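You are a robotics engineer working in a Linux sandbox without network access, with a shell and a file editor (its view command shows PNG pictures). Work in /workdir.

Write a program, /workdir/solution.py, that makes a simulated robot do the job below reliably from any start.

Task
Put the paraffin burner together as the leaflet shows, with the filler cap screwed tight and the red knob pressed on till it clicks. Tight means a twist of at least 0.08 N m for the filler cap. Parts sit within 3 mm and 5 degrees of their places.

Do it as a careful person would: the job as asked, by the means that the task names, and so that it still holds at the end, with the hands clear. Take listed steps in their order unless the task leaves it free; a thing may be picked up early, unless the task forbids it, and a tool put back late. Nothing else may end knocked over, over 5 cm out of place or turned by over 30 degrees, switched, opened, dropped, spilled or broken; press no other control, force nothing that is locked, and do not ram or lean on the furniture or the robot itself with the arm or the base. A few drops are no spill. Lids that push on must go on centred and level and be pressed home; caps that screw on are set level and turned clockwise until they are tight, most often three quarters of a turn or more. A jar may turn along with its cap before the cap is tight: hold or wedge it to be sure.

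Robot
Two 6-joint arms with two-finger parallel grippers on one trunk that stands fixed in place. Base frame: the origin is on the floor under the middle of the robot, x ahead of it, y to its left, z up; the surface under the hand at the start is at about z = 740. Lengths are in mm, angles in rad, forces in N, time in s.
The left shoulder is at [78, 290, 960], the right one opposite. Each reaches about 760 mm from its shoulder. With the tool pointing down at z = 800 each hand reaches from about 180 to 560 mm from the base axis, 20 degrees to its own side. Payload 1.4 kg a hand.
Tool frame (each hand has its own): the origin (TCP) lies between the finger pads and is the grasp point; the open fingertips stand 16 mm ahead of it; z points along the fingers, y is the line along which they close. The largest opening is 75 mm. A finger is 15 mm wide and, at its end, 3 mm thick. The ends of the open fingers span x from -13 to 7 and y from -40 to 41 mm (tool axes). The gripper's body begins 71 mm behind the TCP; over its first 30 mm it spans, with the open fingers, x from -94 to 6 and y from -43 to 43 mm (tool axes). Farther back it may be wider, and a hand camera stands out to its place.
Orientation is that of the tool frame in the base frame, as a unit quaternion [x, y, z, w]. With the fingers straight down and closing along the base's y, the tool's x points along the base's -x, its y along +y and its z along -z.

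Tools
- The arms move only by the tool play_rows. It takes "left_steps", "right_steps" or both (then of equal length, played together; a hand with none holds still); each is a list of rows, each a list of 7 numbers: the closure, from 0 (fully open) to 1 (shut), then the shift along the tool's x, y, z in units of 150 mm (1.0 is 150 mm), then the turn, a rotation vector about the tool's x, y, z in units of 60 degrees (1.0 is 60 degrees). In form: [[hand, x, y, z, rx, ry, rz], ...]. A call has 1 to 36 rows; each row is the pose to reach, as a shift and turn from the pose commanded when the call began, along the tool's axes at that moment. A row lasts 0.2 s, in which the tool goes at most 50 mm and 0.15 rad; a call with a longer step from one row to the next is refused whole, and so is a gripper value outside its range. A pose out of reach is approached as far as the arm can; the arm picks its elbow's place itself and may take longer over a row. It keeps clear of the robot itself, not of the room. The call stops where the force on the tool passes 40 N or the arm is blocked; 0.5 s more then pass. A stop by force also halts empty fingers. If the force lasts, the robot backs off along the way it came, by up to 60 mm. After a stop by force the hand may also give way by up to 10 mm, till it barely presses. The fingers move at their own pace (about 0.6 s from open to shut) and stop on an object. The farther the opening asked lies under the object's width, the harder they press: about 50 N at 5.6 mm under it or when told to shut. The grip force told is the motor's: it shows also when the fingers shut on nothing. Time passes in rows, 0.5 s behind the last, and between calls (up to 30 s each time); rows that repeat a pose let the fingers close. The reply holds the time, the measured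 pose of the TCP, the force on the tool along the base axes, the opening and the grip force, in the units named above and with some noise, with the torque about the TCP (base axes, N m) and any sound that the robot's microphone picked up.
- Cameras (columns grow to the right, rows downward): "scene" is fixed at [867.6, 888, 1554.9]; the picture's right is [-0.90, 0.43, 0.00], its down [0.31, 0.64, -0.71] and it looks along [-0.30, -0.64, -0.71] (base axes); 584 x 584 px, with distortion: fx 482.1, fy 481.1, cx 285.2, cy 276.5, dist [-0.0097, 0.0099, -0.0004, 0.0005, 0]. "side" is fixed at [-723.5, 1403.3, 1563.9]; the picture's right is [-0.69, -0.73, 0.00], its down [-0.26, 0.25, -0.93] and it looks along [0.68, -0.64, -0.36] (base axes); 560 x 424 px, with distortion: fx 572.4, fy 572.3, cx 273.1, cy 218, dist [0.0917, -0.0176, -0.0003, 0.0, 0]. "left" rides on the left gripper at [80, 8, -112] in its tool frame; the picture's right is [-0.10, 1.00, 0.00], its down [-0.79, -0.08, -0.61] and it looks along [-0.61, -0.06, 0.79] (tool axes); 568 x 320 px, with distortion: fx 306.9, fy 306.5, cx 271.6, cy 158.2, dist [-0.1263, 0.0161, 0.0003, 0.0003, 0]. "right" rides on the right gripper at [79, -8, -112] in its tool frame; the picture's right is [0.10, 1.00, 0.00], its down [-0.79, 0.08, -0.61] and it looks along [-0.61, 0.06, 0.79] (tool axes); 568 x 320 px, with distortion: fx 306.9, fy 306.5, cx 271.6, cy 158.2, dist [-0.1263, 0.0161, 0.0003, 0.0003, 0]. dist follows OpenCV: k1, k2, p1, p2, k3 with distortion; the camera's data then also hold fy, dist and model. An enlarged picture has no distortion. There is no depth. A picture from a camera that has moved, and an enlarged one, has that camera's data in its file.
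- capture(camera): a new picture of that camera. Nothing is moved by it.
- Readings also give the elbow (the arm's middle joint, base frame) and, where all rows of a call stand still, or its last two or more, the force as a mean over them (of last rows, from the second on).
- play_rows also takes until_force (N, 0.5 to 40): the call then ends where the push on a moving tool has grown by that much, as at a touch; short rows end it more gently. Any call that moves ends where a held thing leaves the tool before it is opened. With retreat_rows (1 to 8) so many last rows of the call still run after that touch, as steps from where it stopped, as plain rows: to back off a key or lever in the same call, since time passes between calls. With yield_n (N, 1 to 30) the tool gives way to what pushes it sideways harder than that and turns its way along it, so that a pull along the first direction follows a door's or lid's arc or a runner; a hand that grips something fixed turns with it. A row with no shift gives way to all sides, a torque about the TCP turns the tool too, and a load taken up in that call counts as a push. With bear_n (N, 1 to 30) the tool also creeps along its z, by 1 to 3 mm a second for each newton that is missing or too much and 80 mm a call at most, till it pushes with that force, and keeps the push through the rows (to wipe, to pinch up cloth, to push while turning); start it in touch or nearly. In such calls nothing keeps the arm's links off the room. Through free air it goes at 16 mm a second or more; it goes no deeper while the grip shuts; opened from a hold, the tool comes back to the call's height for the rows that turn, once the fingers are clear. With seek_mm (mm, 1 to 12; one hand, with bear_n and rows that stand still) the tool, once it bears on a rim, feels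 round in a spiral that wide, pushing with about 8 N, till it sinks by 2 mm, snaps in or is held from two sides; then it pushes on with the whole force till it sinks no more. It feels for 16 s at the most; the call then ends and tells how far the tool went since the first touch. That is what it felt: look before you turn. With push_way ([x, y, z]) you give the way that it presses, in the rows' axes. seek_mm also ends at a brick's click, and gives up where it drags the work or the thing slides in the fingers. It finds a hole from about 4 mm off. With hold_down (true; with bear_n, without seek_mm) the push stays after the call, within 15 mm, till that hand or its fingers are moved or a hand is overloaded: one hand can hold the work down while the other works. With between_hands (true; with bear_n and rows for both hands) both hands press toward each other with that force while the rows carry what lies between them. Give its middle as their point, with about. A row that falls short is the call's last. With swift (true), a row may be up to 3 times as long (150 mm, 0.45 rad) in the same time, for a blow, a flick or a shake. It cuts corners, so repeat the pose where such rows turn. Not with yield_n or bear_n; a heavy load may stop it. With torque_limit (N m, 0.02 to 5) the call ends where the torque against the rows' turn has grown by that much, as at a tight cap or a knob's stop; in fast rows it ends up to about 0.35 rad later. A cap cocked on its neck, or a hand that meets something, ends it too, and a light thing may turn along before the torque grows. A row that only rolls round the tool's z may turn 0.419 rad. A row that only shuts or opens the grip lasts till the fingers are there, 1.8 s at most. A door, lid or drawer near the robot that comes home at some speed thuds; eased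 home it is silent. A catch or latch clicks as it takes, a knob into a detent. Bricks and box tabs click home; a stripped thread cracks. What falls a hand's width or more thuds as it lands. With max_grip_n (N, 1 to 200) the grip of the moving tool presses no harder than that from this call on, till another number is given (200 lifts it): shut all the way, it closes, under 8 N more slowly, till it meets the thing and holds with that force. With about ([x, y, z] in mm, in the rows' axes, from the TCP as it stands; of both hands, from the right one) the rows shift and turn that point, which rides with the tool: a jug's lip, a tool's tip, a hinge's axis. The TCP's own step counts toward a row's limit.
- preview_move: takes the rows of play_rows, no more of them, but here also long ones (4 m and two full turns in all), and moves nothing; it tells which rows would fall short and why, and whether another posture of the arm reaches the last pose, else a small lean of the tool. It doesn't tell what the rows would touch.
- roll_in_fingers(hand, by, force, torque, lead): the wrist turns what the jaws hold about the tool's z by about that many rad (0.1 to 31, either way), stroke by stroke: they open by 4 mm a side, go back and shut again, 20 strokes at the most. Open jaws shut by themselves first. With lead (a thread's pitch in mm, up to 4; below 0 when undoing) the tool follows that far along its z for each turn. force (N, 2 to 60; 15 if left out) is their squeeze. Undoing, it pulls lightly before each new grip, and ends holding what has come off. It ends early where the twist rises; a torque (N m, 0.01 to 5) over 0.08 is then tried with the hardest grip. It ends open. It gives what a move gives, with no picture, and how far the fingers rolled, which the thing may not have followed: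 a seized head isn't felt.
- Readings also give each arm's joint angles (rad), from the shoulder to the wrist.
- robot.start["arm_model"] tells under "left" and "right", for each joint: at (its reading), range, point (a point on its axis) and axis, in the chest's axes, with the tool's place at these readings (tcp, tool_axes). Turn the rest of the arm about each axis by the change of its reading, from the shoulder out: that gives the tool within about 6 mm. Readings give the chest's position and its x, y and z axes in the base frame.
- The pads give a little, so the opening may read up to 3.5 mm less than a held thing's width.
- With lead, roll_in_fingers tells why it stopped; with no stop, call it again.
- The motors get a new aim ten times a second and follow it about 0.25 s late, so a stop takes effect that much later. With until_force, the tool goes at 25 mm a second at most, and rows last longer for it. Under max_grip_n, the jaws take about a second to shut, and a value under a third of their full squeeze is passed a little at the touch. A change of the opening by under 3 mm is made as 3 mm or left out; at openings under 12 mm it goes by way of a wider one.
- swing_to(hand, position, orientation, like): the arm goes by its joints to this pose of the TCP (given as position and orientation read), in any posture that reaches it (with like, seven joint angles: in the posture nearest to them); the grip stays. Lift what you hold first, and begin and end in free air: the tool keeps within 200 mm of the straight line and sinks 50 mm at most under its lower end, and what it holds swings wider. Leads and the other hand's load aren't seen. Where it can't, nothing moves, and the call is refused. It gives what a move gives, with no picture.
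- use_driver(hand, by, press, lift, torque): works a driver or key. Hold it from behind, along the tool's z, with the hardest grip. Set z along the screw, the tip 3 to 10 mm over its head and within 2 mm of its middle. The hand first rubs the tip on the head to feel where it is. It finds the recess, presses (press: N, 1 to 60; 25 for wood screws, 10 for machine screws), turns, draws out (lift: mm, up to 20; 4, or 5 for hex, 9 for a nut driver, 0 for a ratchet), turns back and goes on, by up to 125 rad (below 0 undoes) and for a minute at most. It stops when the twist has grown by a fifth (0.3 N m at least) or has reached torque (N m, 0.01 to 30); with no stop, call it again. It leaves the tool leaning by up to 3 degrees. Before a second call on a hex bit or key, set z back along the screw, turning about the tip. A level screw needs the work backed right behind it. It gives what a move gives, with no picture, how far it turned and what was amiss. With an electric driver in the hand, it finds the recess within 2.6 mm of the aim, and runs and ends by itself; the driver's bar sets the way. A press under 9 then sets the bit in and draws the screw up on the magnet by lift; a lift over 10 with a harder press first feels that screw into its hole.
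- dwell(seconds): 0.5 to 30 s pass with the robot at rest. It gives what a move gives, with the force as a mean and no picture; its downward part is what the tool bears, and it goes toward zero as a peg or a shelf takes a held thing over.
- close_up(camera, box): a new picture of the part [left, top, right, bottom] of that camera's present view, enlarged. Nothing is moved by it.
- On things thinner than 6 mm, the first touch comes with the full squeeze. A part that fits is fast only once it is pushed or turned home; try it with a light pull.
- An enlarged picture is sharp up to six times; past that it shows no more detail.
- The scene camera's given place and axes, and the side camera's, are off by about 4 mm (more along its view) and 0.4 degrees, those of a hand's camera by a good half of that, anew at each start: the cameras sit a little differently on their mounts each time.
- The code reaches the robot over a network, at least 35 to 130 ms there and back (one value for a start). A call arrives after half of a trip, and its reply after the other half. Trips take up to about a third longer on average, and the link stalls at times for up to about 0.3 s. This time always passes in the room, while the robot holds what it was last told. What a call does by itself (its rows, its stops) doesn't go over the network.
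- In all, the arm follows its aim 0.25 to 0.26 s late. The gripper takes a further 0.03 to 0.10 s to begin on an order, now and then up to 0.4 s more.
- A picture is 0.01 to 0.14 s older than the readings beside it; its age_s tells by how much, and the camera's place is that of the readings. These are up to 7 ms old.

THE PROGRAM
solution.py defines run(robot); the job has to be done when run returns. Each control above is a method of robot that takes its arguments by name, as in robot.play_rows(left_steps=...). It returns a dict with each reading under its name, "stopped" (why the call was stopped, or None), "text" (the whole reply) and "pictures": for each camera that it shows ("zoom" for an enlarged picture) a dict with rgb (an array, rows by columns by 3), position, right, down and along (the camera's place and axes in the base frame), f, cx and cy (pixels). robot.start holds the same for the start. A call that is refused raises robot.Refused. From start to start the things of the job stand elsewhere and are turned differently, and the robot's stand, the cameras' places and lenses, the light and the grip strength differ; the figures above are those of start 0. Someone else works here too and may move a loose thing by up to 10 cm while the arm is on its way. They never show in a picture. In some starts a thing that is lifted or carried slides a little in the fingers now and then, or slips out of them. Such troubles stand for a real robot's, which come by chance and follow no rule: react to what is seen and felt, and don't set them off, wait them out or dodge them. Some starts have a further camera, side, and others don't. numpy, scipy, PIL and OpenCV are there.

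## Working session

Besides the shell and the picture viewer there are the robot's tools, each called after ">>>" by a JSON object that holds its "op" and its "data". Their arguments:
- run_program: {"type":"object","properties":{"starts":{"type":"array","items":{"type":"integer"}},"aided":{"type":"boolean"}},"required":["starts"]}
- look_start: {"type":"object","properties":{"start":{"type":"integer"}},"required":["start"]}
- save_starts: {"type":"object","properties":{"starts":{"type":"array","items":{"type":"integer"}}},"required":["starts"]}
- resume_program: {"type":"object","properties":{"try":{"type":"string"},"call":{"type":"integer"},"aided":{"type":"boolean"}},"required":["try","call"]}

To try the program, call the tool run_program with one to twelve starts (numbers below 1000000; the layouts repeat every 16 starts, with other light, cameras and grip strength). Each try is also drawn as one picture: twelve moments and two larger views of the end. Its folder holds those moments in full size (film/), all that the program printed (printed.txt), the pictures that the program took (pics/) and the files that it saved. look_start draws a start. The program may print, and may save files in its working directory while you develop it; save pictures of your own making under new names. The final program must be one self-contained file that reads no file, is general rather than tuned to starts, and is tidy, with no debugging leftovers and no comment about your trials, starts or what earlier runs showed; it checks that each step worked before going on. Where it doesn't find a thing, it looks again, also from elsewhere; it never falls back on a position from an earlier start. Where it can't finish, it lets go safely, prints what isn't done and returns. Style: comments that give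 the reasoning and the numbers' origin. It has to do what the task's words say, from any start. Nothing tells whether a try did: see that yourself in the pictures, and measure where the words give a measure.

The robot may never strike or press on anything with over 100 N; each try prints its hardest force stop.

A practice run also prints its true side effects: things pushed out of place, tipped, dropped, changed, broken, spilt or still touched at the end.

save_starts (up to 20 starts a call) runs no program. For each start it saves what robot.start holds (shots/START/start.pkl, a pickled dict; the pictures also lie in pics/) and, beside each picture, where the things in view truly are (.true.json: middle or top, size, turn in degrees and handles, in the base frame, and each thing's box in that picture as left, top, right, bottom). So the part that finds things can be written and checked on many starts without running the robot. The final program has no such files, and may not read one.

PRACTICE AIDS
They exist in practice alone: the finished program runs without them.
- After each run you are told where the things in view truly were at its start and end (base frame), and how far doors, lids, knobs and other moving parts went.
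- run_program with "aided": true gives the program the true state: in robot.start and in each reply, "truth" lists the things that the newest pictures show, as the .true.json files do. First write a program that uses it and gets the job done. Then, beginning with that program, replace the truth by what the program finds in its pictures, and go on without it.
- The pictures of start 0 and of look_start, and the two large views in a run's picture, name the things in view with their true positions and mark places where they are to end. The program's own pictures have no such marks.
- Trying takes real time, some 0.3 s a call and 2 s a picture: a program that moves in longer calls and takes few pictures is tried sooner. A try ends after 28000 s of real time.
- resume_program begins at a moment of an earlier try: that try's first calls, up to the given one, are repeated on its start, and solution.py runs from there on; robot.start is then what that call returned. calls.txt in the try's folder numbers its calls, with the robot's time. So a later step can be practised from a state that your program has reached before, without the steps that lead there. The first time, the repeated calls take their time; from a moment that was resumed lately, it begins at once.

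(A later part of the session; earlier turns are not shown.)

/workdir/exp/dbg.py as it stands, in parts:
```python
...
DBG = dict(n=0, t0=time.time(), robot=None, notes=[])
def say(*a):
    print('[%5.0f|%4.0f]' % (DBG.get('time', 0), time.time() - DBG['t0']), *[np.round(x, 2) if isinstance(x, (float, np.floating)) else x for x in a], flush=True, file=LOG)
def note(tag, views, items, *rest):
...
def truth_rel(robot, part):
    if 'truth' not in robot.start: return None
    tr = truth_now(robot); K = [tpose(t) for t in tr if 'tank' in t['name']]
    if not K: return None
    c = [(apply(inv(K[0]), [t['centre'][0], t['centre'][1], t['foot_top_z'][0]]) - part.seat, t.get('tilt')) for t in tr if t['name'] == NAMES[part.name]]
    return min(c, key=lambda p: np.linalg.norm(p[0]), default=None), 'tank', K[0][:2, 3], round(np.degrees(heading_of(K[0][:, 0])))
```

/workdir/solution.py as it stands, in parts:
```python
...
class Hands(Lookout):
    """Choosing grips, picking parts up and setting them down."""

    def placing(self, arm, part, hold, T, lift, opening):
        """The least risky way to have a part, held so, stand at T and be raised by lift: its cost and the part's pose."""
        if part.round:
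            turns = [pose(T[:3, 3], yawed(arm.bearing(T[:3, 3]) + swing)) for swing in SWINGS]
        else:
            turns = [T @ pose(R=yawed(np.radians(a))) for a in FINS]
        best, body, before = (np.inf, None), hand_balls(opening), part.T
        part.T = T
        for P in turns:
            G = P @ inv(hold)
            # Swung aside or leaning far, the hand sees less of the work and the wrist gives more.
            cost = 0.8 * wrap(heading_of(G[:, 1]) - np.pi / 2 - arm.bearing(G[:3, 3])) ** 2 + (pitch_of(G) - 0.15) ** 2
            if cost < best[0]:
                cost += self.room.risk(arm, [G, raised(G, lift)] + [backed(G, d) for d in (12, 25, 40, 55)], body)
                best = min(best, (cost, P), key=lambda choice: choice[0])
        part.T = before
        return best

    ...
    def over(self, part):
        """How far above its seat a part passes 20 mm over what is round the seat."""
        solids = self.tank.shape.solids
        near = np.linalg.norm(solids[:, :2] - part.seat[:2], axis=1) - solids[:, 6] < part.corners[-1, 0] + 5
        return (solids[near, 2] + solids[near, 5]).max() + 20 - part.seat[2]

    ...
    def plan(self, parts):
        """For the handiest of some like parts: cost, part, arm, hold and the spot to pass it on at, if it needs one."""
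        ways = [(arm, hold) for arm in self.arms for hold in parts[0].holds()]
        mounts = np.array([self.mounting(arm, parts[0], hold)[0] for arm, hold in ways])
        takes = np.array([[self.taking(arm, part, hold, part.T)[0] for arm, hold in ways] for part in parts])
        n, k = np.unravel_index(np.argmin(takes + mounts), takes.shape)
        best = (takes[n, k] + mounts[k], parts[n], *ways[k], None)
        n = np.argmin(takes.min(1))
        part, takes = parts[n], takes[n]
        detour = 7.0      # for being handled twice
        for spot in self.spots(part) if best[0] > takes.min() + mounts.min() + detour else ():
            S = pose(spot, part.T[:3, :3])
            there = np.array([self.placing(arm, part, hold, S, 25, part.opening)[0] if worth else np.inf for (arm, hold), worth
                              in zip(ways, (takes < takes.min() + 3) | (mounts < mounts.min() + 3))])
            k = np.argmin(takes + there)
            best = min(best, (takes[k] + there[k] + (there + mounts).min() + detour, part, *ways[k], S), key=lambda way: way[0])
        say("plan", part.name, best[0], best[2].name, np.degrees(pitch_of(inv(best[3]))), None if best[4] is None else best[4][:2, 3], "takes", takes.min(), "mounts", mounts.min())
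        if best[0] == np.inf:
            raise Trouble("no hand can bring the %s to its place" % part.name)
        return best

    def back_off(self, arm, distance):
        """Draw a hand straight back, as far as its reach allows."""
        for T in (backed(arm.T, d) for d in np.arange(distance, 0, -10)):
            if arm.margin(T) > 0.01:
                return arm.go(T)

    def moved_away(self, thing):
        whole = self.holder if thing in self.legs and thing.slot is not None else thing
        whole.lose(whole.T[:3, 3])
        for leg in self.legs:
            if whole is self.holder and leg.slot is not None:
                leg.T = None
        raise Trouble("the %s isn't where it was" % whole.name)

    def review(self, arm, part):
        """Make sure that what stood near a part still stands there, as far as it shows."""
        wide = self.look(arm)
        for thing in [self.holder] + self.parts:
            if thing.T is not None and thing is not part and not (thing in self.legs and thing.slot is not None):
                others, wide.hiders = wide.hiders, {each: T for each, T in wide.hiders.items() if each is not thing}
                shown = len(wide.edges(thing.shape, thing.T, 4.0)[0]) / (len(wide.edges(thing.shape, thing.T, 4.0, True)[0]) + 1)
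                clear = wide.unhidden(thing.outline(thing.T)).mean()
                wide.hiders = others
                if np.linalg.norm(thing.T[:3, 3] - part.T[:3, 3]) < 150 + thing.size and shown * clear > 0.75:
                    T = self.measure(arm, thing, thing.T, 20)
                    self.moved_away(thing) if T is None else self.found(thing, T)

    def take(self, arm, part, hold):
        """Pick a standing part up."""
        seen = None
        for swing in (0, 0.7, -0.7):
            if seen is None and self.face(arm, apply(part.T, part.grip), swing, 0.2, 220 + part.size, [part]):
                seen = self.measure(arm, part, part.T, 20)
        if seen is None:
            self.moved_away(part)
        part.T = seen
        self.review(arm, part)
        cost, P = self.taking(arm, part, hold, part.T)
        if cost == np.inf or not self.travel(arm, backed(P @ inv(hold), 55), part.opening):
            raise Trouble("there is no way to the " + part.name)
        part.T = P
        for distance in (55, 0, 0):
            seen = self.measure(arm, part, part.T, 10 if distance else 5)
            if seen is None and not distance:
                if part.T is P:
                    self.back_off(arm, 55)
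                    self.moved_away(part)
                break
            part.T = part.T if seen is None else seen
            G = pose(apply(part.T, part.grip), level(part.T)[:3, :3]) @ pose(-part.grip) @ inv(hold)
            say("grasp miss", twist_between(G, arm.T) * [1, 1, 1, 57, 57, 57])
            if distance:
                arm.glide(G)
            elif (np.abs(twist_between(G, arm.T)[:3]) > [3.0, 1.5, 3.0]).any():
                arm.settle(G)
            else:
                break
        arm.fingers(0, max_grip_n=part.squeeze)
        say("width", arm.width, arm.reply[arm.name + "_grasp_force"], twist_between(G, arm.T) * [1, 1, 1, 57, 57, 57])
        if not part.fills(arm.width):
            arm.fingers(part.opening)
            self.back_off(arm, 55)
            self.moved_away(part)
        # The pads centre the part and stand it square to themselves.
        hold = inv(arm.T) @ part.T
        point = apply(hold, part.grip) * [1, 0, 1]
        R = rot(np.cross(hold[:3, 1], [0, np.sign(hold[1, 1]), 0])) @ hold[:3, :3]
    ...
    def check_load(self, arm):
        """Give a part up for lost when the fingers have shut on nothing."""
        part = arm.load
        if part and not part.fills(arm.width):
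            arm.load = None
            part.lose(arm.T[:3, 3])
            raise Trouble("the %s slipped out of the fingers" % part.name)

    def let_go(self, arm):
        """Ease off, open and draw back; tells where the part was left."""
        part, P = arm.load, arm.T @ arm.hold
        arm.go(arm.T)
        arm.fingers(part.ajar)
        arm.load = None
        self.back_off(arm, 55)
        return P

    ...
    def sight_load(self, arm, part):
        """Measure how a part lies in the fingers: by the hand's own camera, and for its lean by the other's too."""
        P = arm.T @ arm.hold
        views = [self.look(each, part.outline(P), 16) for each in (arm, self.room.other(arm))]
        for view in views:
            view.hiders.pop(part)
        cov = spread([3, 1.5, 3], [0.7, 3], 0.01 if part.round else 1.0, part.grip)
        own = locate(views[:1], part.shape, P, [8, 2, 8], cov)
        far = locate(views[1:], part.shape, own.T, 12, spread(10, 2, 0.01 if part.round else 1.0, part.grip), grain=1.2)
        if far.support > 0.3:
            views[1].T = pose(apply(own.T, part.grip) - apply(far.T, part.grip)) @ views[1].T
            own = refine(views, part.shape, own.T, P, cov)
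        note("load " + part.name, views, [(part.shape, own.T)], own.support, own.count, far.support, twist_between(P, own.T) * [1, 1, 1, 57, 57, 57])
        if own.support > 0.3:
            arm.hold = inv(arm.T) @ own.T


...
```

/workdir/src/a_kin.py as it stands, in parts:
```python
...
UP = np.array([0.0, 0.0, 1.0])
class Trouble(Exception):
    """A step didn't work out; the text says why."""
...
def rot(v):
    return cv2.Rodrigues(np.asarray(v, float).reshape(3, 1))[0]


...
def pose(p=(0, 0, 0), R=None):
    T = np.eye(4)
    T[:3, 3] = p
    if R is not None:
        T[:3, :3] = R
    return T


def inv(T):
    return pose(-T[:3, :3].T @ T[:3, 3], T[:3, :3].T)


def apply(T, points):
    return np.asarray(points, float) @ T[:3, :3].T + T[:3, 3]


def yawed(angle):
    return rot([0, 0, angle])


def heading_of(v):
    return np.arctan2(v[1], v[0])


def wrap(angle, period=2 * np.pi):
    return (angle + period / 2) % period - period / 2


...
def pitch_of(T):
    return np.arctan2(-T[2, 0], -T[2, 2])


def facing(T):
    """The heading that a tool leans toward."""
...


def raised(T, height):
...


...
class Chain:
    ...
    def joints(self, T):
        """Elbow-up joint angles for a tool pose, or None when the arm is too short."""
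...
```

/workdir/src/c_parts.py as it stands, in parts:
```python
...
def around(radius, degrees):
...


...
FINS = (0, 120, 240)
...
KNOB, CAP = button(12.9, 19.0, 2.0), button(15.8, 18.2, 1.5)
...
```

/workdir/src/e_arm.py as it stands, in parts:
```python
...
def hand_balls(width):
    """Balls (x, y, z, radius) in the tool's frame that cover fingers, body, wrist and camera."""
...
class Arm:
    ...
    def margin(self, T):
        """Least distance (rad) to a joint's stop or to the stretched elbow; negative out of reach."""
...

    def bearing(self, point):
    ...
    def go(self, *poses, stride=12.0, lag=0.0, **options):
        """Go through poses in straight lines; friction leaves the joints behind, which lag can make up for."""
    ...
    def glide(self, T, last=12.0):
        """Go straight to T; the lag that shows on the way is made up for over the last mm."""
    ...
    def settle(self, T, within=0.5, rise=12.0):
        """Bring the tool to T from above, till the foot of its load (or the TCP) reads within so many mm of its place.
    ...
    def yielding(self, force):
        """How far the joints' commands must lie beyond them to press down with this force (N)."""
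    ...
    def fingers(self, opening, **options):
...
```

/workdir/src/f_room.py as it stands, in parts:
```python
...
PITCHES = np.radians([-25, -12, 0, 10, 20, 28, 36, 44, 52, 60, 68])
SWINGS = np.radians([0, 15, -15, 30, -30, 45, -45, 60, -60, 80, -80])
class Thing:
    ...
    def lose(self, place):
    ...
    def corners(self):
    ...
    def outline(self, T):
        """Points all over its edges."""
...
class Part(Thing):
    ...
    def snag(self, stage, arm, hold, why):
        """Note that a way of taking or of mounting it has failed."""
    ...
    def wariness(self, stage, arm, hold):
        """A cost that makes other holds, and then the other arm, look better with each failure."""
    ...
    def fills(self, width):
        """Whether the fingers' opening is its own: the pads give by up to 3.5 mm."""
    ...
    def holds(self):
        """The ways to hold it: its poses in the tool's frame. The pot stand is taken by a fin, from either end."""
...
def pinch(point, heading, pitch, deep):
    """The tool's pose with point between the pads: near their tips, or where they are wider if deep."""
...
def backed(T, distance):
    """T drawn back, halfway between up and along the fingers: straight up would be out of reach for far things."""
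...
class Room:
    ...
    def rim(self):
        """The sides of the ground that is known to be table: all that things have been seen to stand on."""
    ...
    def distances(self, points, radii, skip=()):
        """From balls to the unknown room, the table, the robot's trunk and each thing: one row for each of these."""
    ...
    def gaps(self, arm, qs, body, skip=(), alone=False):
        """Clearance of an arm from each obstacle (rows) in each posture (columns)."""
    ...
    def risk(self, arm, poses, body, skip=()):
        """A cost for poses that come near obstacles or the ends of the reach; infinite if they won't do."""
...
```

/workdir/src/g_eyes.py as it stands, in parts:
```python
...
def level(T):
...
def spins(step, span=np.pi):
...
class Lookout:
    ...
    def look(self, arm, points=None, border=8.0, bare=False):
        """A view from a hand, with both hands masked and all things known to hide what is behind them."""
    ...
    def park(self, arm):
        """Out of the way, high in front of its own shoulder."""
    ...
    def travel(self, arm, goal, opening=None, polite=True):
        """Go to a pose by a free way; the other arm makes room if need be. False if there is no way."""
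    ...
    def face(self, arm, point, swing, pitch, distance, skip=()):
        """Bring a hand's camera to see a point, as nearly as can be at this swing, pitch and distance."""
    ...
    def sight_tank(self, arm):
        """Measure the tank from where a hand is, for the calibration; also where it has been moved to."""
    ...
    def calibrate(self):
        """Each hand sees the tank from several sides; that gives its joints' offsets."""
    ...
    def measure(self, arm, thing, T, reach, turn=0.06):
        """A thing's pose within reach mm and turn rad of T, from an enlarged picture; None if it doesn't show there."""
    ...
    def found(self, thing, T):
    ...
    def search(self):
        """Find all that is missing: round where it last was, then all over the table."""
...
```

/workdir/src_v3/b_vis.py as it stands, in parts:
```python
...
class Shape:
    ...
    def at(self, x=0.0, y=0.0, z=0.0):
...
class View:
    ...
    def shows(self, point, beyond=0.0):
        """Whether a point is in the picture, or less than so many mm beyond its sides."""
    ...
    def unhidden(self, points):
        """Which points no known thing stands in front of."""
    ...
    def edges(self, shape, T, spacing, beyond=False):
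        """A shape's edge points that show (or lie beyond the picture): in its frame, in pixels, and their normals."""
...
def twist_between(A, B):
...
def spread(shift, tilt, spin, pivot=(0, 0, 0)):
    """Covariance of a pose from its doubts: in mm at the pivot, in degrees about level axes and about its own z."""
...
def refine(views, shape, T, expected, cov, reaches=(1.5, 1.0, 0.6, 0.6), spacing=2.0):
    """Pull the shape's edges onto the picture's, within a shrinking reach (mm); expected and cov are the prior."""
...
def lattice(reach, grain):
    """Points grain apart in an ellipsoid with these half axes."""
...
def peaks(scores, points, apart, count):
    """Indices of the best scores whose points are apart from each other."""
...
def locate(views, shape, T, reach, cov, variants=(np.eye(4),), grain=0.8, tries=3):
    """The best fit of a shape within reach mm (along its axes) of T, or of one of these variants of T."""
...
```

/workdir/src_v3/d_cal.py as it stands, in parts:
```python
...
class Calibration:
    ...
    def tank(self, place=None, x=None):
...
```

```bash
cd /workdir; cat > src/h_hands.py <<'E'


# ---------------------------------------------------------------- taking and setting down

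class Hands(Lookout):
    """Choosing grips, picking parts up and setting them down."""
    DETOUR = 7.0      # the cost of handling a part twice
    SQUEEZE = 40.0    # N; with less, a push of 10 N beside the pads turns a part in them
    PUSHES = (0, 2, 4, 7, 12, 18, 24, 30, 36)     # N; the task gives up to about 25 for a push fit, and friction takes some

    def placing(self, arm, part, hold, T, lift, opening, any_turn=False):
        """The least risky way to have a part, held so, stand at T and be raised by lift: its cost and the part's pose."""
        if part.round or any_turn:
            turns = [pose(T[:3, 3], yawed(arm.bearing(T[:3, 3]) + swing - facing(inv(hold)))) for swing in SWINGS]
        else:
            turns = [T @ pose(R=yawed(np.radians(a))) for a in FINS]
        best, body, before = (np.inf, None), hand_balls(opening), part.T
        part.T = T
        for P in turns:
            G = P @ inv(hold)
            # Swung aside or leaning far, the hand sees less of the work and the wrist gives more.
            cost = 0.8 * wrap(facing(G) - arm.bearing(G[:3, 3])) ** 2 + (pitch_of(G) - 0.15) ** 2
            if cost < best[0]:
                cost += self.room.risk(arm, [G, raised(G, lift)] + [backed(G, d) for d in (12, 25, 40, 55)], body)
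                best = min(best, (cost, P), key=lambda choice: choice[0])
        part.T = before
        return best

    def seat(self, part):
        return self.tank.T @ pose(part.seat)

    def over(self, part):
        """How far above its seat a part passes 20 mm over what is round the seat."""
        solids = self.tank.shape.solids
        near = np.linalg.norm(solids[:, :2] - part.seat[:2], axis=1) - solids[:, 6] < part.corners[-1, 0] + 5
        return (solids[near, 2] + solids[near, 5]).max() + 20 - part.seat[2]

    def lift(self, part, T):
        """How far a part at T has to rise to be free of the table, the holder or the burner."""
        x, y, z = apply(inv(self.seat(part)), T[:3, 3])
        return max(self.over(part) - z, 25) if np.hypot(x, y) < 15 else 25 if part.slot is None else 40

    def taking(self, arm, part, hold, T):
        cost, P = self.placing(arm, part, hold, T, self.lift(part, T), part.opening)
        return cost + (part.wariness("take", arm, hold) if T is part.T else 0), P

    def mounting(self, arm, part, hold):
        """A leaning hand counts against it once more: pressing down drives such a hand outward."""
        cost, P = self.placing(arm, part, hold, self.seat(part), self.over(part), part.ajar)
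        return cost + 3 * pitch_of(inv(hold)) ** 2 + part.wariness("mount", arm, hold), P

    def ways(self, part):
        """All pairs of an arm and a hold, and what it costs to mount a part with each."""
        ways = [(arm, hold) for arm in self.arms for hold in part.holds()]
        return ways, np.array([self.mounting(arm, part, hold)[0] for arm, hold in ways])

    def spots(self, part):
        """Free places on the table, among the things that stand on it and in easy reach of both arms."""
        points = lattice([500, 500, 0], 30) + [350, 100, self.calibration.table]
        room = self.room.distances(points + 20 * UP, 0, [part])[2:].min(0) - part.corners[-1, 0]
        edge = (points[:, :2] @ self.room.rim[:, :2].T + self.room.rim[:, 2]).max(1)
        reach = np.array([np.linalg.norm(points[:, :2] - arm.chain.base[:2], axis=1) for arm in self.arms])
        scores = 1000 - np.abs(reach - 400).max(0) + 2 * np.minimum(room, 100)
        return [pose(points[k]) for k in peaks(scores * (room > 30) * (edge < -10 - part.corners[-1, 0]), points, 60, 12)]

    def relays(self, part, ways, mounts):
        """Spots to stand a part on, each with the cost of taking it anew there and mounting it."""
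        good = np.flatnonzero(mounts < mounts.min() + 3)
        return [(self.DETOUR + min((self.taking(ways[k][0], part, ways[k][1], S)[0] + mounts[k] for k in good), default=np.inf), S)
                for S in self.spots(part)]

    def plan(self, parts):
        """The handiest of some like parts, and the arm and hold to take it with: to its seat or to the other arm."""
        ways, mounts = self.ways(parts[0])
        takes = np.array([[self.taking(arm, part, hold, part.T)[0] for arm, hold in ways] for part in parts])
        n, k = np.unravel_index(np.argmin(takes + mounts), takes.shape)
        best, n = (takes[n, k] + mounts[k], n, k), np.argmin(takes.min(1))
        direct = best[0]
        if best[0] > takes.min() + mounts.min() + self.DETOUR:
            for onward, S in self.relays(parts[n], ways, mounts):
                for k in np.flatnonzero(takes[n] + onward < min(best[0], takes.min() + onward + 3)):
                    best = min(best, (takes[n, k] + self.standing(ways[k][0], parts[n], ways[k][1], S)[0] + onward, n, k))
        cost, n, k = best
        say("plan", parts[n].name, cost, ways[k][0].name, np.degrees(pitch_of(inv(ways[k][1]))), 'direct' if cost == direct else 'relay', "takes", takes.min(), "mounts", mounts.min(), 'direct', direct)
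        if cost == np.inf:
            raise Trouble("no hand can bring the %s to its place" % parts[0].name)
        return parts[n], *ways[k]

    def standing(self, arm, part, hold, S):
        return self.placing(arm, part, hold, S, 25, part.opening, any_turn=True)

    def back_off(self, arm, distance):
        """Draw a hand straight back, as far as its reach allows."""
        for T in (backed(arm.T, d) for d in np.arange(distance, 0, -10)):
            if arm.margin(T) > 0.01:
                return arm.go(T)

    def moved_away(self, thing):
        whole = self.holder if thing in self.legs and thing.slot is not None else thing
        whole.lose(whole.T[:3, 3])
        for leg in self.legs:
            if whole is self.holder and leg.slot is not None:
                leg.T = None
        raise Trouble("the %s isn't where it was" % whole.name)

    def review(self, arm, part):
        """Make sure that what stood near a part still stands there, as far as it shows."""
        wide = self.look(arm)
        for thing in [self.holder] + self.parts:
            if thing.T is not None and thing is not part and not (thing in self.legs and thing.slot is not None):
                others, wide.hiders = wide.hiders, {each: T for each, T in wide.hiders.items() if each is not thing}
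                shown = len(wide.edges(thing.shape, thing.T, 4.0)[0]) / (len(wide.edges(thing.shape, thing.T, 4.0, True)[0]) + 1)
                clear = wide.unhidden(thing.outline(thing.T)).mean()
                wide.hiders = others
                if np.linalg.norm(thing.T[:3, 3] - part.T[:3, 3]) < 150 + thing.size and shown * clear > 0.75:
                    T = self.measure(arm, thing, thing.T, 20)
                    self.moved_away(thing) if T is None else self.found(thing, T)

    def close_in(self, arm, part, hold):
        """Bring the open fingers round a part by sight, from 55 mm off, and shut them."""
        sightings = 0
        for near in (False, True, True, True):
            seen = self.measure(arm, part, part.T, 5 if near else 10)
            if seen is not None:
                part.T, sightings = seen, sightings + 1
            elif near and not sightings:
                break
            G = pose(apply(part.T, part.grip), level(part.T)[:3, :3]) @ pose(-part.grip) @ inv(hold)
            say("grasp miss", twist_between(G, arm.T) * [1, 1, 1, 57, 57, 57])
            if not near:
                arm.glide(raised(G, 8))
            elif (np.abs(twist_between(G, arm.T)[:3]) < [2.5, 1.5, 2.5]).all():
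                break
            arm.settle(G, 1.0)
        if sightings:
            arm.fingers(0, max_grip_n=self.SQUEEZE)
            say("width", arm.width, arm.reply[arm.name + "_grasp_force"], twist_between(G, arm.T) * [1, 1, 1, 57, 57, 57])
        if not part.fills(arm.width) or not sightings:
            arm.fingers(part.opening)
            self.back_off(arm, 55)
            self.moved_away(part)

    def take(self, arm, part, hold):
        """Pick a standing part up."""
        seen = None
        for swing in (0, 0.7, -0.7):
            if seen is None and self.face(arm, apply(part.T, part.grip), swing, 0.2, 220 + part.size, [part]):
                seen = self.measure(arm, part, part.T, 20)
        if seen is None:
            self.moved_away(part)
        part.T = seen
        self.review(arm, part)
        cost, P = self.taking(arm, part, hold, part.T)
        if cost == np.inf or not self.travel(arm, backed(P @ inv(hold), 55), part.opening):
            raise part.snag("take", arm, hold, "there is no way to the " + part.name)
        part.T = P
        self.close_in(arm, part, hold)
        # The pads centre the part and stand it square to themselves.
        hold, lift = inv(arm.T) @ part.T, self.lift(part, part.T)
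        point = apply(hold, part.grip) * [1, 0, 1]
        R = rot(np.cross(hold[:3, 1], [0, np.sign(hold[1, 1]), 0])) @ hold[:3, :3]
        arm.load, arm.hold, part.T, part.slot = part, pose(point - R @ part.grip, R), None, None
        arm.go(raised(arm.T, lift), lag=arm.lag, stride=6.0)
        self.check_load(arm)

    def check_load(self, arm):
        """Give a part up for lost when the fingers have shut on nothing."""
        part = arm.load
        if part and not part.fills(arm.width):
            arm.load = None
            part.lose(arm.T[:3, 3])
            raise Trouble("the %s slipped out of the fingers" % part.name)

    def lower(self, arm, S, error, most):
        """Lower a held part along the upright through S till it is there or stuck; tells how far above S it stays.

        error takes the readings to the truth; most gives the hardest push (N) at each height. The arm gives 4 to 12 mm
        for each newton, and not just downward. So each short step aims at the upright itself, and a push is laid on top
        of it, only where the part sticks, as what the joints give under a force straight down.
        """
        def height():
            self.check_load(arm)
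            rel = inv(S) @ error @ arm.T @ arm.hold
            say('    at', rel[:3, 3], 'tilt', np.degrees(rel[:2, 2]), 'push', self.PUSHES[stuck], 'F', arm.force, 'dq', arm.lag * 1000, 'w', arm.width)
            return rel[2, 3]

        stuck = 0
        z, lag = height(), arm.lag
        while z > 0.5 and stuck < len(self.PUSHES) and self.PUSHES[stuck] <= most(z):
            step = min(8.0 if most(z) > 10 else 3.5, z + 2)
            T = inv(error) @ raised(S, z - step) @ inv(arm.hold)
            # Led round in a circle, the joints and the rim stop sticking, and the chamfer can do its work.
            circle = [pose([*around(3 + min(stuck, 3), a), 0]) @ T for a in range(0, 720, 45)] if stuck > 1 else []
            arm.go(*circle, T, lag=lag + arm.yielding(self.PUSHES[stuck]), stride=6 if stuck else 3)
            before, z = z, height()
            stuck = stuck + 1 if before - z < 1 else max(stuck - (before - z > 0.7 * step), 0)
        return z

    def let_go(self, arm):
        """Ease off, open and draw back; tells where the part was left."""
        part, P = arm.load, arm.T @ arm.hold
        arm.go(arm.T)
        arm.fingers(part.ajar)
        arm.load = None
        self.back_off(arm, 55)
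        return P

    def set_down(self, arm, spots, dearest=np.inf):
        """Stand what a hand holds on the best of some spots, given with the costs that follow; False if none will do."""
        part, other = arm.load, self.room.other(arm)
        choices = [(onward + cost, P) for onward, S in spots if onward < dearest
                   for cost, P in [self.standing(arm, part, arm.hold, S)] if onward + cost < dearest]
        for cost, S in sorted(choices, key=lambda choice: choice[0]):
            say("set down at", S[:2, 3], cost, dearest)
            if self.travel(arm, raised(S, 30) @ inv(arm.hold)):
                self.check_load(arm)
                self.face(other, apply(arm.T @ arm.hold, part.middle), 0, 0.6, 300)
                self.sight_load(arm, part)
                arm.settle(raised(S, 8) @ inv(arm.hold), 1.0)
                # The table's height is known to about 3 mm.
                self.lower(arm, raised(S, -4), np.eye(4), lambda z: 2)
                self.found(part, level(self.let_go(arm)))
                return True
        return False

    def find_load(self, views, part, tool, hold, reach):
        """A held part's pose in views, given the tool's and the last known hold; it may have slid or turned since."""
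        cov = spread([3, 1.5, 3], [0.7, 3], 0.01 if part.round else 1.0, part.grip)
        fit = locate(views, part.shape, tool @ hold, reach, cov)
        if fit.support < 0.4:
            turns = [pose(part.grip) @ pose(R=rot(a * hold[1, :3])) @ pose(-part.grip) for a in np.arange(-0.7, 0.71, 0.05)]
            cov = spread([10, 1.5, 10], [0.7, 20], 0.01 if part.round else 1.0, part.grip)
            turned = locate(views, part.shape, tool @ hold, np.maximum(reach, [16, 0, 16]), cov, turns, 1.3, 6)
            fit = turned if turned.support > fit.support + 0.08 else fit
        return fit

    def sight_load(self, arm, part):
        """Measure how a part lies in the fingers: by the hand's own camera, and for its lean by the other's too."""
        P = arm.T @ arm.hold
        views = [self.look(each, part.outline(P), 16) for each in (arm, self.room.other(arm))]
        for view in views:
            view.hiders.pop(part)
        own = self.find_load(views[:1], part, arm.T, arm.hold, [8, 2, 8])
        far = locate(views[1:], part.shape, own.T, 16, spread(10, 2, 0.01 if part.round else 1.0, part.grip), grain=1.4)
        if far.support > 0.3:
            views[1].T = pose(apply(own.T, part.grip) - apply(far.T, part.grip)) @ views[1].T
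            own = refine(views, part.shape, own.T, own.T, spread([3, 1.5, 3], [0.7, 3], 0.01 if part.round else 1.0, part.grip))
        note("load " + part.name, views, [(part.shape, own.T)], own.support, own.count, far.support, twist_between(P, own.T) * [1, 1, 1, 57, 57, 57])
        if own.support > 0.3:
            arm.hold = inv(arm.T) @ own.T
E
cat > src/i_job.py <<'E'


# ---------------------------------------------------------------- the job

class Job(Hands):
    """Putting the parts onto the tank: one hand brings a part, the other one watches from the side."""

    def check_tank(self, arm):
        """Measure the tank anew: it is light, and someone may have moved it."""
        for each, swing in ((arm, 0), (arm, 0.6), (arm, -0.6), (self.room.other(arm), 0)):
            if self.face(each, apply(self.tank.T, [0, 0, 60]), swing, 0.5, 330, [self.tank]) and self.sight_tank(each):
                return
        raise Trouble("the tank doesn't show")

    def anchored(self, arm, points, reach, pivot, turn=0.0):
        """A view of these points, its camera placed by the tank in it; what the arm reads wrong then drops out."""
        view = self.look(arm, points, reach + 4)
        view.hiders.pop(self.tank)
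        fit = locate([view], self.tank.shape, self.tank.T, reach, spread(3.0, 0.3, 0.5 + 57 * turn, pivot), spins(0.03, turn), max(0.8, reach / 12))
        DBG['anchor'] = DBG.get('anchor', [])[-3:] + [fit.support, fit.count, apply(fit.T, pivot) - apply(self.tank.T, pivot)]
        if fit.support < 0.25 or fit.count < 60:
            note("no tank", [view], [(self.tank.shape, fit.T)], *DBG['anchor'][-3:])
            return None
        view.error = self.tank.T @ inv(fit.T)
        view.T, view.hiders[self.tank] = view.error @ view.T, self.tank.T
        return view

    def sight(self, arm, part, reach):
        """See a held part against the tank with both hands; gives what takes its pose as read to the true one."""
        self.check_load(arm)
        pivot, radius = np.r_[part.seat[:2], part.mouth], part.corners[-1, 0] + 6
        below = apply(self.tank.T, [pivot + [*around(radius, a), z] for a in (0, 90, 180, 270) for z in (0, -25)])
        points = np.vstack([part.outline(arm.T @ arm.hold), below])
        own, far = (self.anchored(each, points, reach, pivot) for each in (arm, self.room.other(arm)))
        views = [view for view in (own, far) if view]
        if not views:
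            raise Trouble("the tank isn't where it was")
        for view in views:
            view.hiders.pop(part)
        tool = own.error @ arm.T if own else arm.T
        fit = self.find_load(views, part, tool, arm.hold, [reach, 2 if own else reach, reach])
        rel = inv(self.tank.T) @ fit.T
        note('sight ' + part.name, views, [(self.tank.shape, self.tank.T), (part.shape, fit.T)], *DBG['anchor'], '| part', fit.support, fit.count, 'dhold', twist_between(arm.hold, inv(tool) @ fit.T) * [1, 1, 1, 57, 57, 57])
        say('    off', rel[:3, 3] - pivot, 'tilt', np.degrees(rel[:2, 2]), 'sd', np.sqrt(np.diag(fit.cov)) * [1, 1, 1, 57, 57, 57] if fit.count else None)
        if fit.support < 0.2:
            raise Trouble("the %s doesn't show in the fingers" % part.name)
        arm.hold = inv(tool) @ fit.T if own else pose(R=(inv(tool) @ fit.T @ inv(arm.hold))[:3, :3]) @ arm.hold
        return fit.T @ inv(arm.T @ arm.hold)

    def align(self, arm, part, S):
        """Bring a held part upright and right over the mouth of its seat; gives the error of the readings there."""
        H, planned = raised(S, part.mouth - part.seat[2] + 6), arm.hold
        error = self.sight(arm, part, 12)
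        if np.linalg.norm(twist_between(planned, arm.hold)[3:]) > 0.12:
            raise Trouble("the %s has turned in the fingers" % part.name)
        arm.glide(inv(error) @ raised(H, 10) @ inv(arm.hold))
        for _ in range(4):
            arm.settle(inv(error) @ H @ inv(arm.hold))
            error = self.sight(arm, part, 4)
            miss = twist_between(H, error @ arm.T @ arm.hold)
            # The tightest fits, wick and collar, are still led in from 1 mm off.
            if np.hypot(*miss[:2]) < 0.9 and np.linalg.norm(miss[3:6 - part.round]) < 0.02:
                break
        return error

    def insert(self, arm, part, S, error):
        """Lower an aligned part into its seat and press it home; False if it won't go."""
        if part.shape is KNOB:
            # Its spring begins right in the mouth. Pushed hard, the arm reads too low, so only the click tells.
            self.lower(arm, S, error, lambda z: 2)
            T, heard = arm.T, len(arm.sounds)
            for push in self.PUSHES[2:]:
                if not {"snap", "click"} & set(arm.sounds[arm.since:]):
                    arm.go(T, lag=arm.yielding(push), stride=6)
                    self.check_load(arm)
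                    say('    press', push, (inv(S) @ error @ arm.T @ arm.hold)[:3, 3], arm.force, arm.sounds[arm.since:])
            return bool({"snap", "click"} & set(arm.sounds[arm.since:]))
        depth = part.mouth - part.seat[2]
        home = raised(S, 5.0 if part.shape is CAP else 0)       # the cap stops where its thread begins
        for _ in range(2):
            # A part that still stands on the rim is never forced; one that is nearly home needs no more than a nudge.
            if self.lower(arm, home, error, lambda z: 7 if z > depth - 4 or z < 2.5 else 24) > 2.5:
                return False
            # It may have slid in the fingers instead of going in.
            error = self.sight(arm, part, 6)
            if (inv(home) @ error @ arm.T @ arm.hold)[2, 3] < 2.0:
                return True
        return False

    def mount(self, arm, part):
        """Put the part in a hand onto the burner."""
        other = self.room.other(arm)
        self.check_tank(other)
        cost, S = self.mounting(arm, part, arm.hold)
        if cost == np.inf or not self.travel(arm, raised(S, self.over(part)) @ inv(arm.hold)):
            raise part.snag("mount", arm, arm.hold, "there is no way to bring the %s to its place" % part.name)
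        self.check_load(arm)
        # The other camera tells most when it looks square to this one's heading.
        mouth = apply(self.tank.T, [*part.seat[:2], part.mouth + 4])
        swing = wrap(facing(arm.T) - other.chain.side * np.pi / 2 - other.bearing(mouth))
        self.face(other, mouth, np.clip(swing, -0.6, 0.6), 0.5, 230)
        hover, arm.since = arm.T, len(arm.sounds)
        try:
            if not self.insert(arm, part, S, self.align(arm, part, S)):
                raise Trouble("the %s won't go into its place" % part.name)
        except Trouble as trouble:
            arm.go(raised(arm.T, hover[2, 3] - arm.T[2, 3]), stride=6.0)
            raise part.snag("mount", arm, arm.hold, trouble)
        self.let_go(arm)
        part.T, part.placed = self.seat(part), True

    def stroke(self, part):
        """The arm and the poses for the longest clockwise stroke on the cap; the more upright the hand, the better."""
        swings, body, choices = np.radians(np.arange(120, -121, -10)), hand_balls(part.opening), []
        for arm in self.arms:
            for pitch in PITCHES:
                poses = [pinch(apply(part.T, part.grip), arm.bearing(part.T[:3, 3]) + swing, pitch, False) for swing in swings]
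                free = [self.room.risk(arm, [G, backed(G, 25), backed(G, 55)], body) < 14 for G in poses]
                choices += [(len(run) - 10 * abs(pitch) - part.wariness("take", arm, inv(poses[0])), arm, poses[run[0]:run[-1] + 1])
                            for run in np.split(np.arange(len(free)), np.flatnonzero(np.diff(free)) + 1) if free[run[0]] and len(run) > 3]
        if not choices:
            raise Trouble("there is no room to turn the filler cap")
        return max(choices, key=lambda choice: choice[0])[1:]

    def screw(self, part):
        """Turn the cap clockwise, 10 degrees at a time, till it is tight.

        The joints' friction is as large as the 0.08 N m that are asked, so the twist reading has to pass 0.25. Or the
        other hand sees the tank turn along: that takes a twist of 0.2 or more, as the tank has to drag the arm with it.
        """
        part.T = raised(self.seat(part), 3)       # halfway down the thread
        arm, poses = self.stroke(part)
        other, hold = self.room.other(arm), inv(pinch(part.grip, 0, pitch_of(poses[0]), False))
        say("screw", arm.name, np.degrees(pitch_of(poses[0])), len(poses))
        if not self.travel(arm, backed(poses[0], 55), part.opening):
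            raise part.snag("take", arm, hold, "there is no way to the filler cap")
        self.face(other, apply(self.tank.T, [0, 0, 60]), 0, 0.5, 400, [self.tank])
        if self.room.gaps(arm, [arm.joints(G) for G in poses], arm.body())[-1].min() < 15:
            self.park(other)
        part.T = poses[0] @ hold
        self.close_in(arm, part, hold)
        centre = apply(part.T, part.grip)
        centre[2] = apply(self.seat(part), part.grip)[2] + 2
        poses = [pinch(centre, facing(G), pitch_of(G), False) for G in poses]
        points, pivot = self.tank.outline(self.tank.T), [0, 0, 60]
        start, twists = self.anchored(other, points, 12, pivot), []

        def tight(G):
            arm.go(G, lag=arm.yielding(4))
            twists.append(arm.reply[arm.name + "_moment"][2])
            say('  turn', len(twists), arm.T[:3, 3] - G[:3, 3], 'M', arm.reply[arm.name + '_moment'], 'F', arm.force, 'dq', arm.lag * 1000, 'w', arm.width)
            if not part.fills(arm.width):
                raise Trouble("the fingers came off the filler cap")
            if start and (twists[-1] > 0.12 or len(twists) % 3 == 0):
                now = self.anchored(other, points, 12, pivot, 0.15)
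                say('     tank turned', now and np.degrees(heading_of((now.error @ inv(start.error))[:, 0])), DBG['anchor'][-3:])
                if now and heading_of((now.error @ inv(start.error))[:, 0]) > 0.035:
                    return True
            return len(twists) > 2 and min(twists[-3:]) > 0.25 or len(twists) > 130      # the thread takes 75 steps

        try:
            while not any(tight(G) for G in poses[1:]):
                arm.go(arm.T)
                arm.fingers(part.ajar)
                arm.go(*poses[::-1])
                arm.fingers(0)
        finally:
            arm.go(arm.T)
            arm.fingers(part.opening)
            self.back_off(arm, 55)
            self.check_tank(other)
            part.T = self.seat(part)

    def inspect(self, part):
        """Where a part lies that was let go of on its seat, as both hands see it; None if it doesn't show."""
        S, part.T = self.seat(part), None
        views = [view for view in (self.anchored(arm, part.outline(S), 16, part.seat) for arm in self.arms) if view]
        leans = [pose(R=rot(w)) for w in lattice([0.14, 0.14, 0], 0.07)]
        fit = locate(views, part.shape, S, [3, 3, 8], spread([2, 2, 8], 2, 0.01 if part.round else 1))
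        if fit.support < 0.35:
            fit = locate(views, part.shape, raised(S, 10), [8, 8, 22], spread([5, 5, 15], 8, 0.01 if part.round else 1), leans, 1.3, 6)
        rel = inv(S) @ fit.T
        if views: note('after ' + part.name, views, [(self.tank.shape, self.tank.T), (part.shape, fit.T)], fit.support, fit.count, rel[:3, 3], np.degrees(rel[:2, 2]))
        say('TRUTH', truth_rel(self.robot, part))
        return fit.T if fit.support >= 0.35 else None

    def finish(self, part):
        """Check a part on its seat: within 2.5 of the 3 mm and 4 of the 5 degrees, and the cap right down its thread."""
        if part.shape is CAP:
            self.screw(part)
        T = self.inspect(part)
        miss = np.zeros(6) if T is None else twist_between(self.seat(part), T)
        if np.linalg.norm(miss[:3]) > 2.5 or np.linalg.norm(miss[3:5]) > np.radians(4) or part.shape is CAP and miss[2] > 1.2:
            part.T, part.placed = T, part.shape is CAP
            raise Trouble("the %s isn't home" % part.name)
        self.tank.shape, part.done = self.tank.shape + part.shape.at(*part.seat), True

    def step(self, part):
        """One move toward having a part in its place."""
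        if part.placed:
            return self.finish(part)
        for arm in self.arms:
            self.check_load(arm)
            if arm.load:
                direct, (ways, mounts) = self.mounting(arm, part, arm.hold)[0], self.ways(part)
                if direct < mounts.min() + self.DETOUR + 3 or not self.set_down(arm, self.relays(part, ways, mounts), direct):
                    self.mount(arm, part)
                return
        if any(thing.missing for thing in [self.holder] + self.parts):
            for arm in self.arms:
                self.back_off(arm, self.calibration.table + 200 - arm.T[2, 3])
            self.search()
        like = [each for each in self.parts if each.shape is part.shape and each.T is not None]
        if not like:
            raise Trouble("the %s is nowhere to be seen" % part.name)
        source, arm, hold = self.plan(like)
        for name in ("T", "slot", "missing", "last"):       # any leg will do for any socket
            vars(source)[name], vars(part)[name] = vars(part)[name], vars(source)[name]
        self.take(arm, part, hold)

    def assemble(self):
        self.calibrate()
        self.search()
        for part in self.parts:
            if part is self.legs[0]:
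                # The far legs first, so that no hand has to reach over one.
                base = min((arm.chain.base for arm in self.arms), key=lambda base: np.linalg.norm(base - self.tank.T[:3, 3]))
                seats = sorted((leg.seat for leg in self.legs), key=lambda seat: -np.linalg.norm(apply(self.tank.T, seat) - base))
                for leg, seat in zip(self.legs, seats):
                    leg.seat = seat
            troubles = 0
            for _ in range(30):
                try:
                    self.step(part)
                except Trouble as trouble:
                    troubles += 1
                    print("At the %s: %s." % (part.name, trouble))
                    say("TROUBLE", part.name, trouble)
                if part.done or troubles > 8:
                    break
            if not part.done:
                return

    def withdraw(self):
        """Stand down whatever is still held and take the hands away."""
        for arm in self.arms:
            try:
                if arm.load:
                    self.set_down(arm, [(0, S) for S in self.spots(arm.load)])
                self.park(arm)
            except Trouble as trouble:
                print("On leaving: %s." % trouble)


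def run(robot):
    job = Job(robot)
    try:
        job.assemble()
    except Trouble as trouble:
        print("Given up: %s." % trouble)
    job.withdraw()
    left = [part.name for part in job.parts if not part.done]
    print("Not in place: %s." % ", ".join(left) if left else "The burner is put together.")
E
grep -h "heard" runs/015_start42/log.txt | head -5; grep -h "REPLY" runs/015_start*/log.txt | cut -c14- | sed 's/[0-9.-]\+/N/g' | sort | uniq -c | sort -rn | head
```

```text
[  336| 380]   REPLY left ['heard: snap']
      5   REPLY left ['stopped in row N (left hand): the held thing left the tool; the commanded pose is now the measured one']
      4   REPLY left ['heard: snap']
      3   REPLY left ['stopped in row N (left hand): the torque grew by the amount asked; the commanded pose is now the measured one']
```

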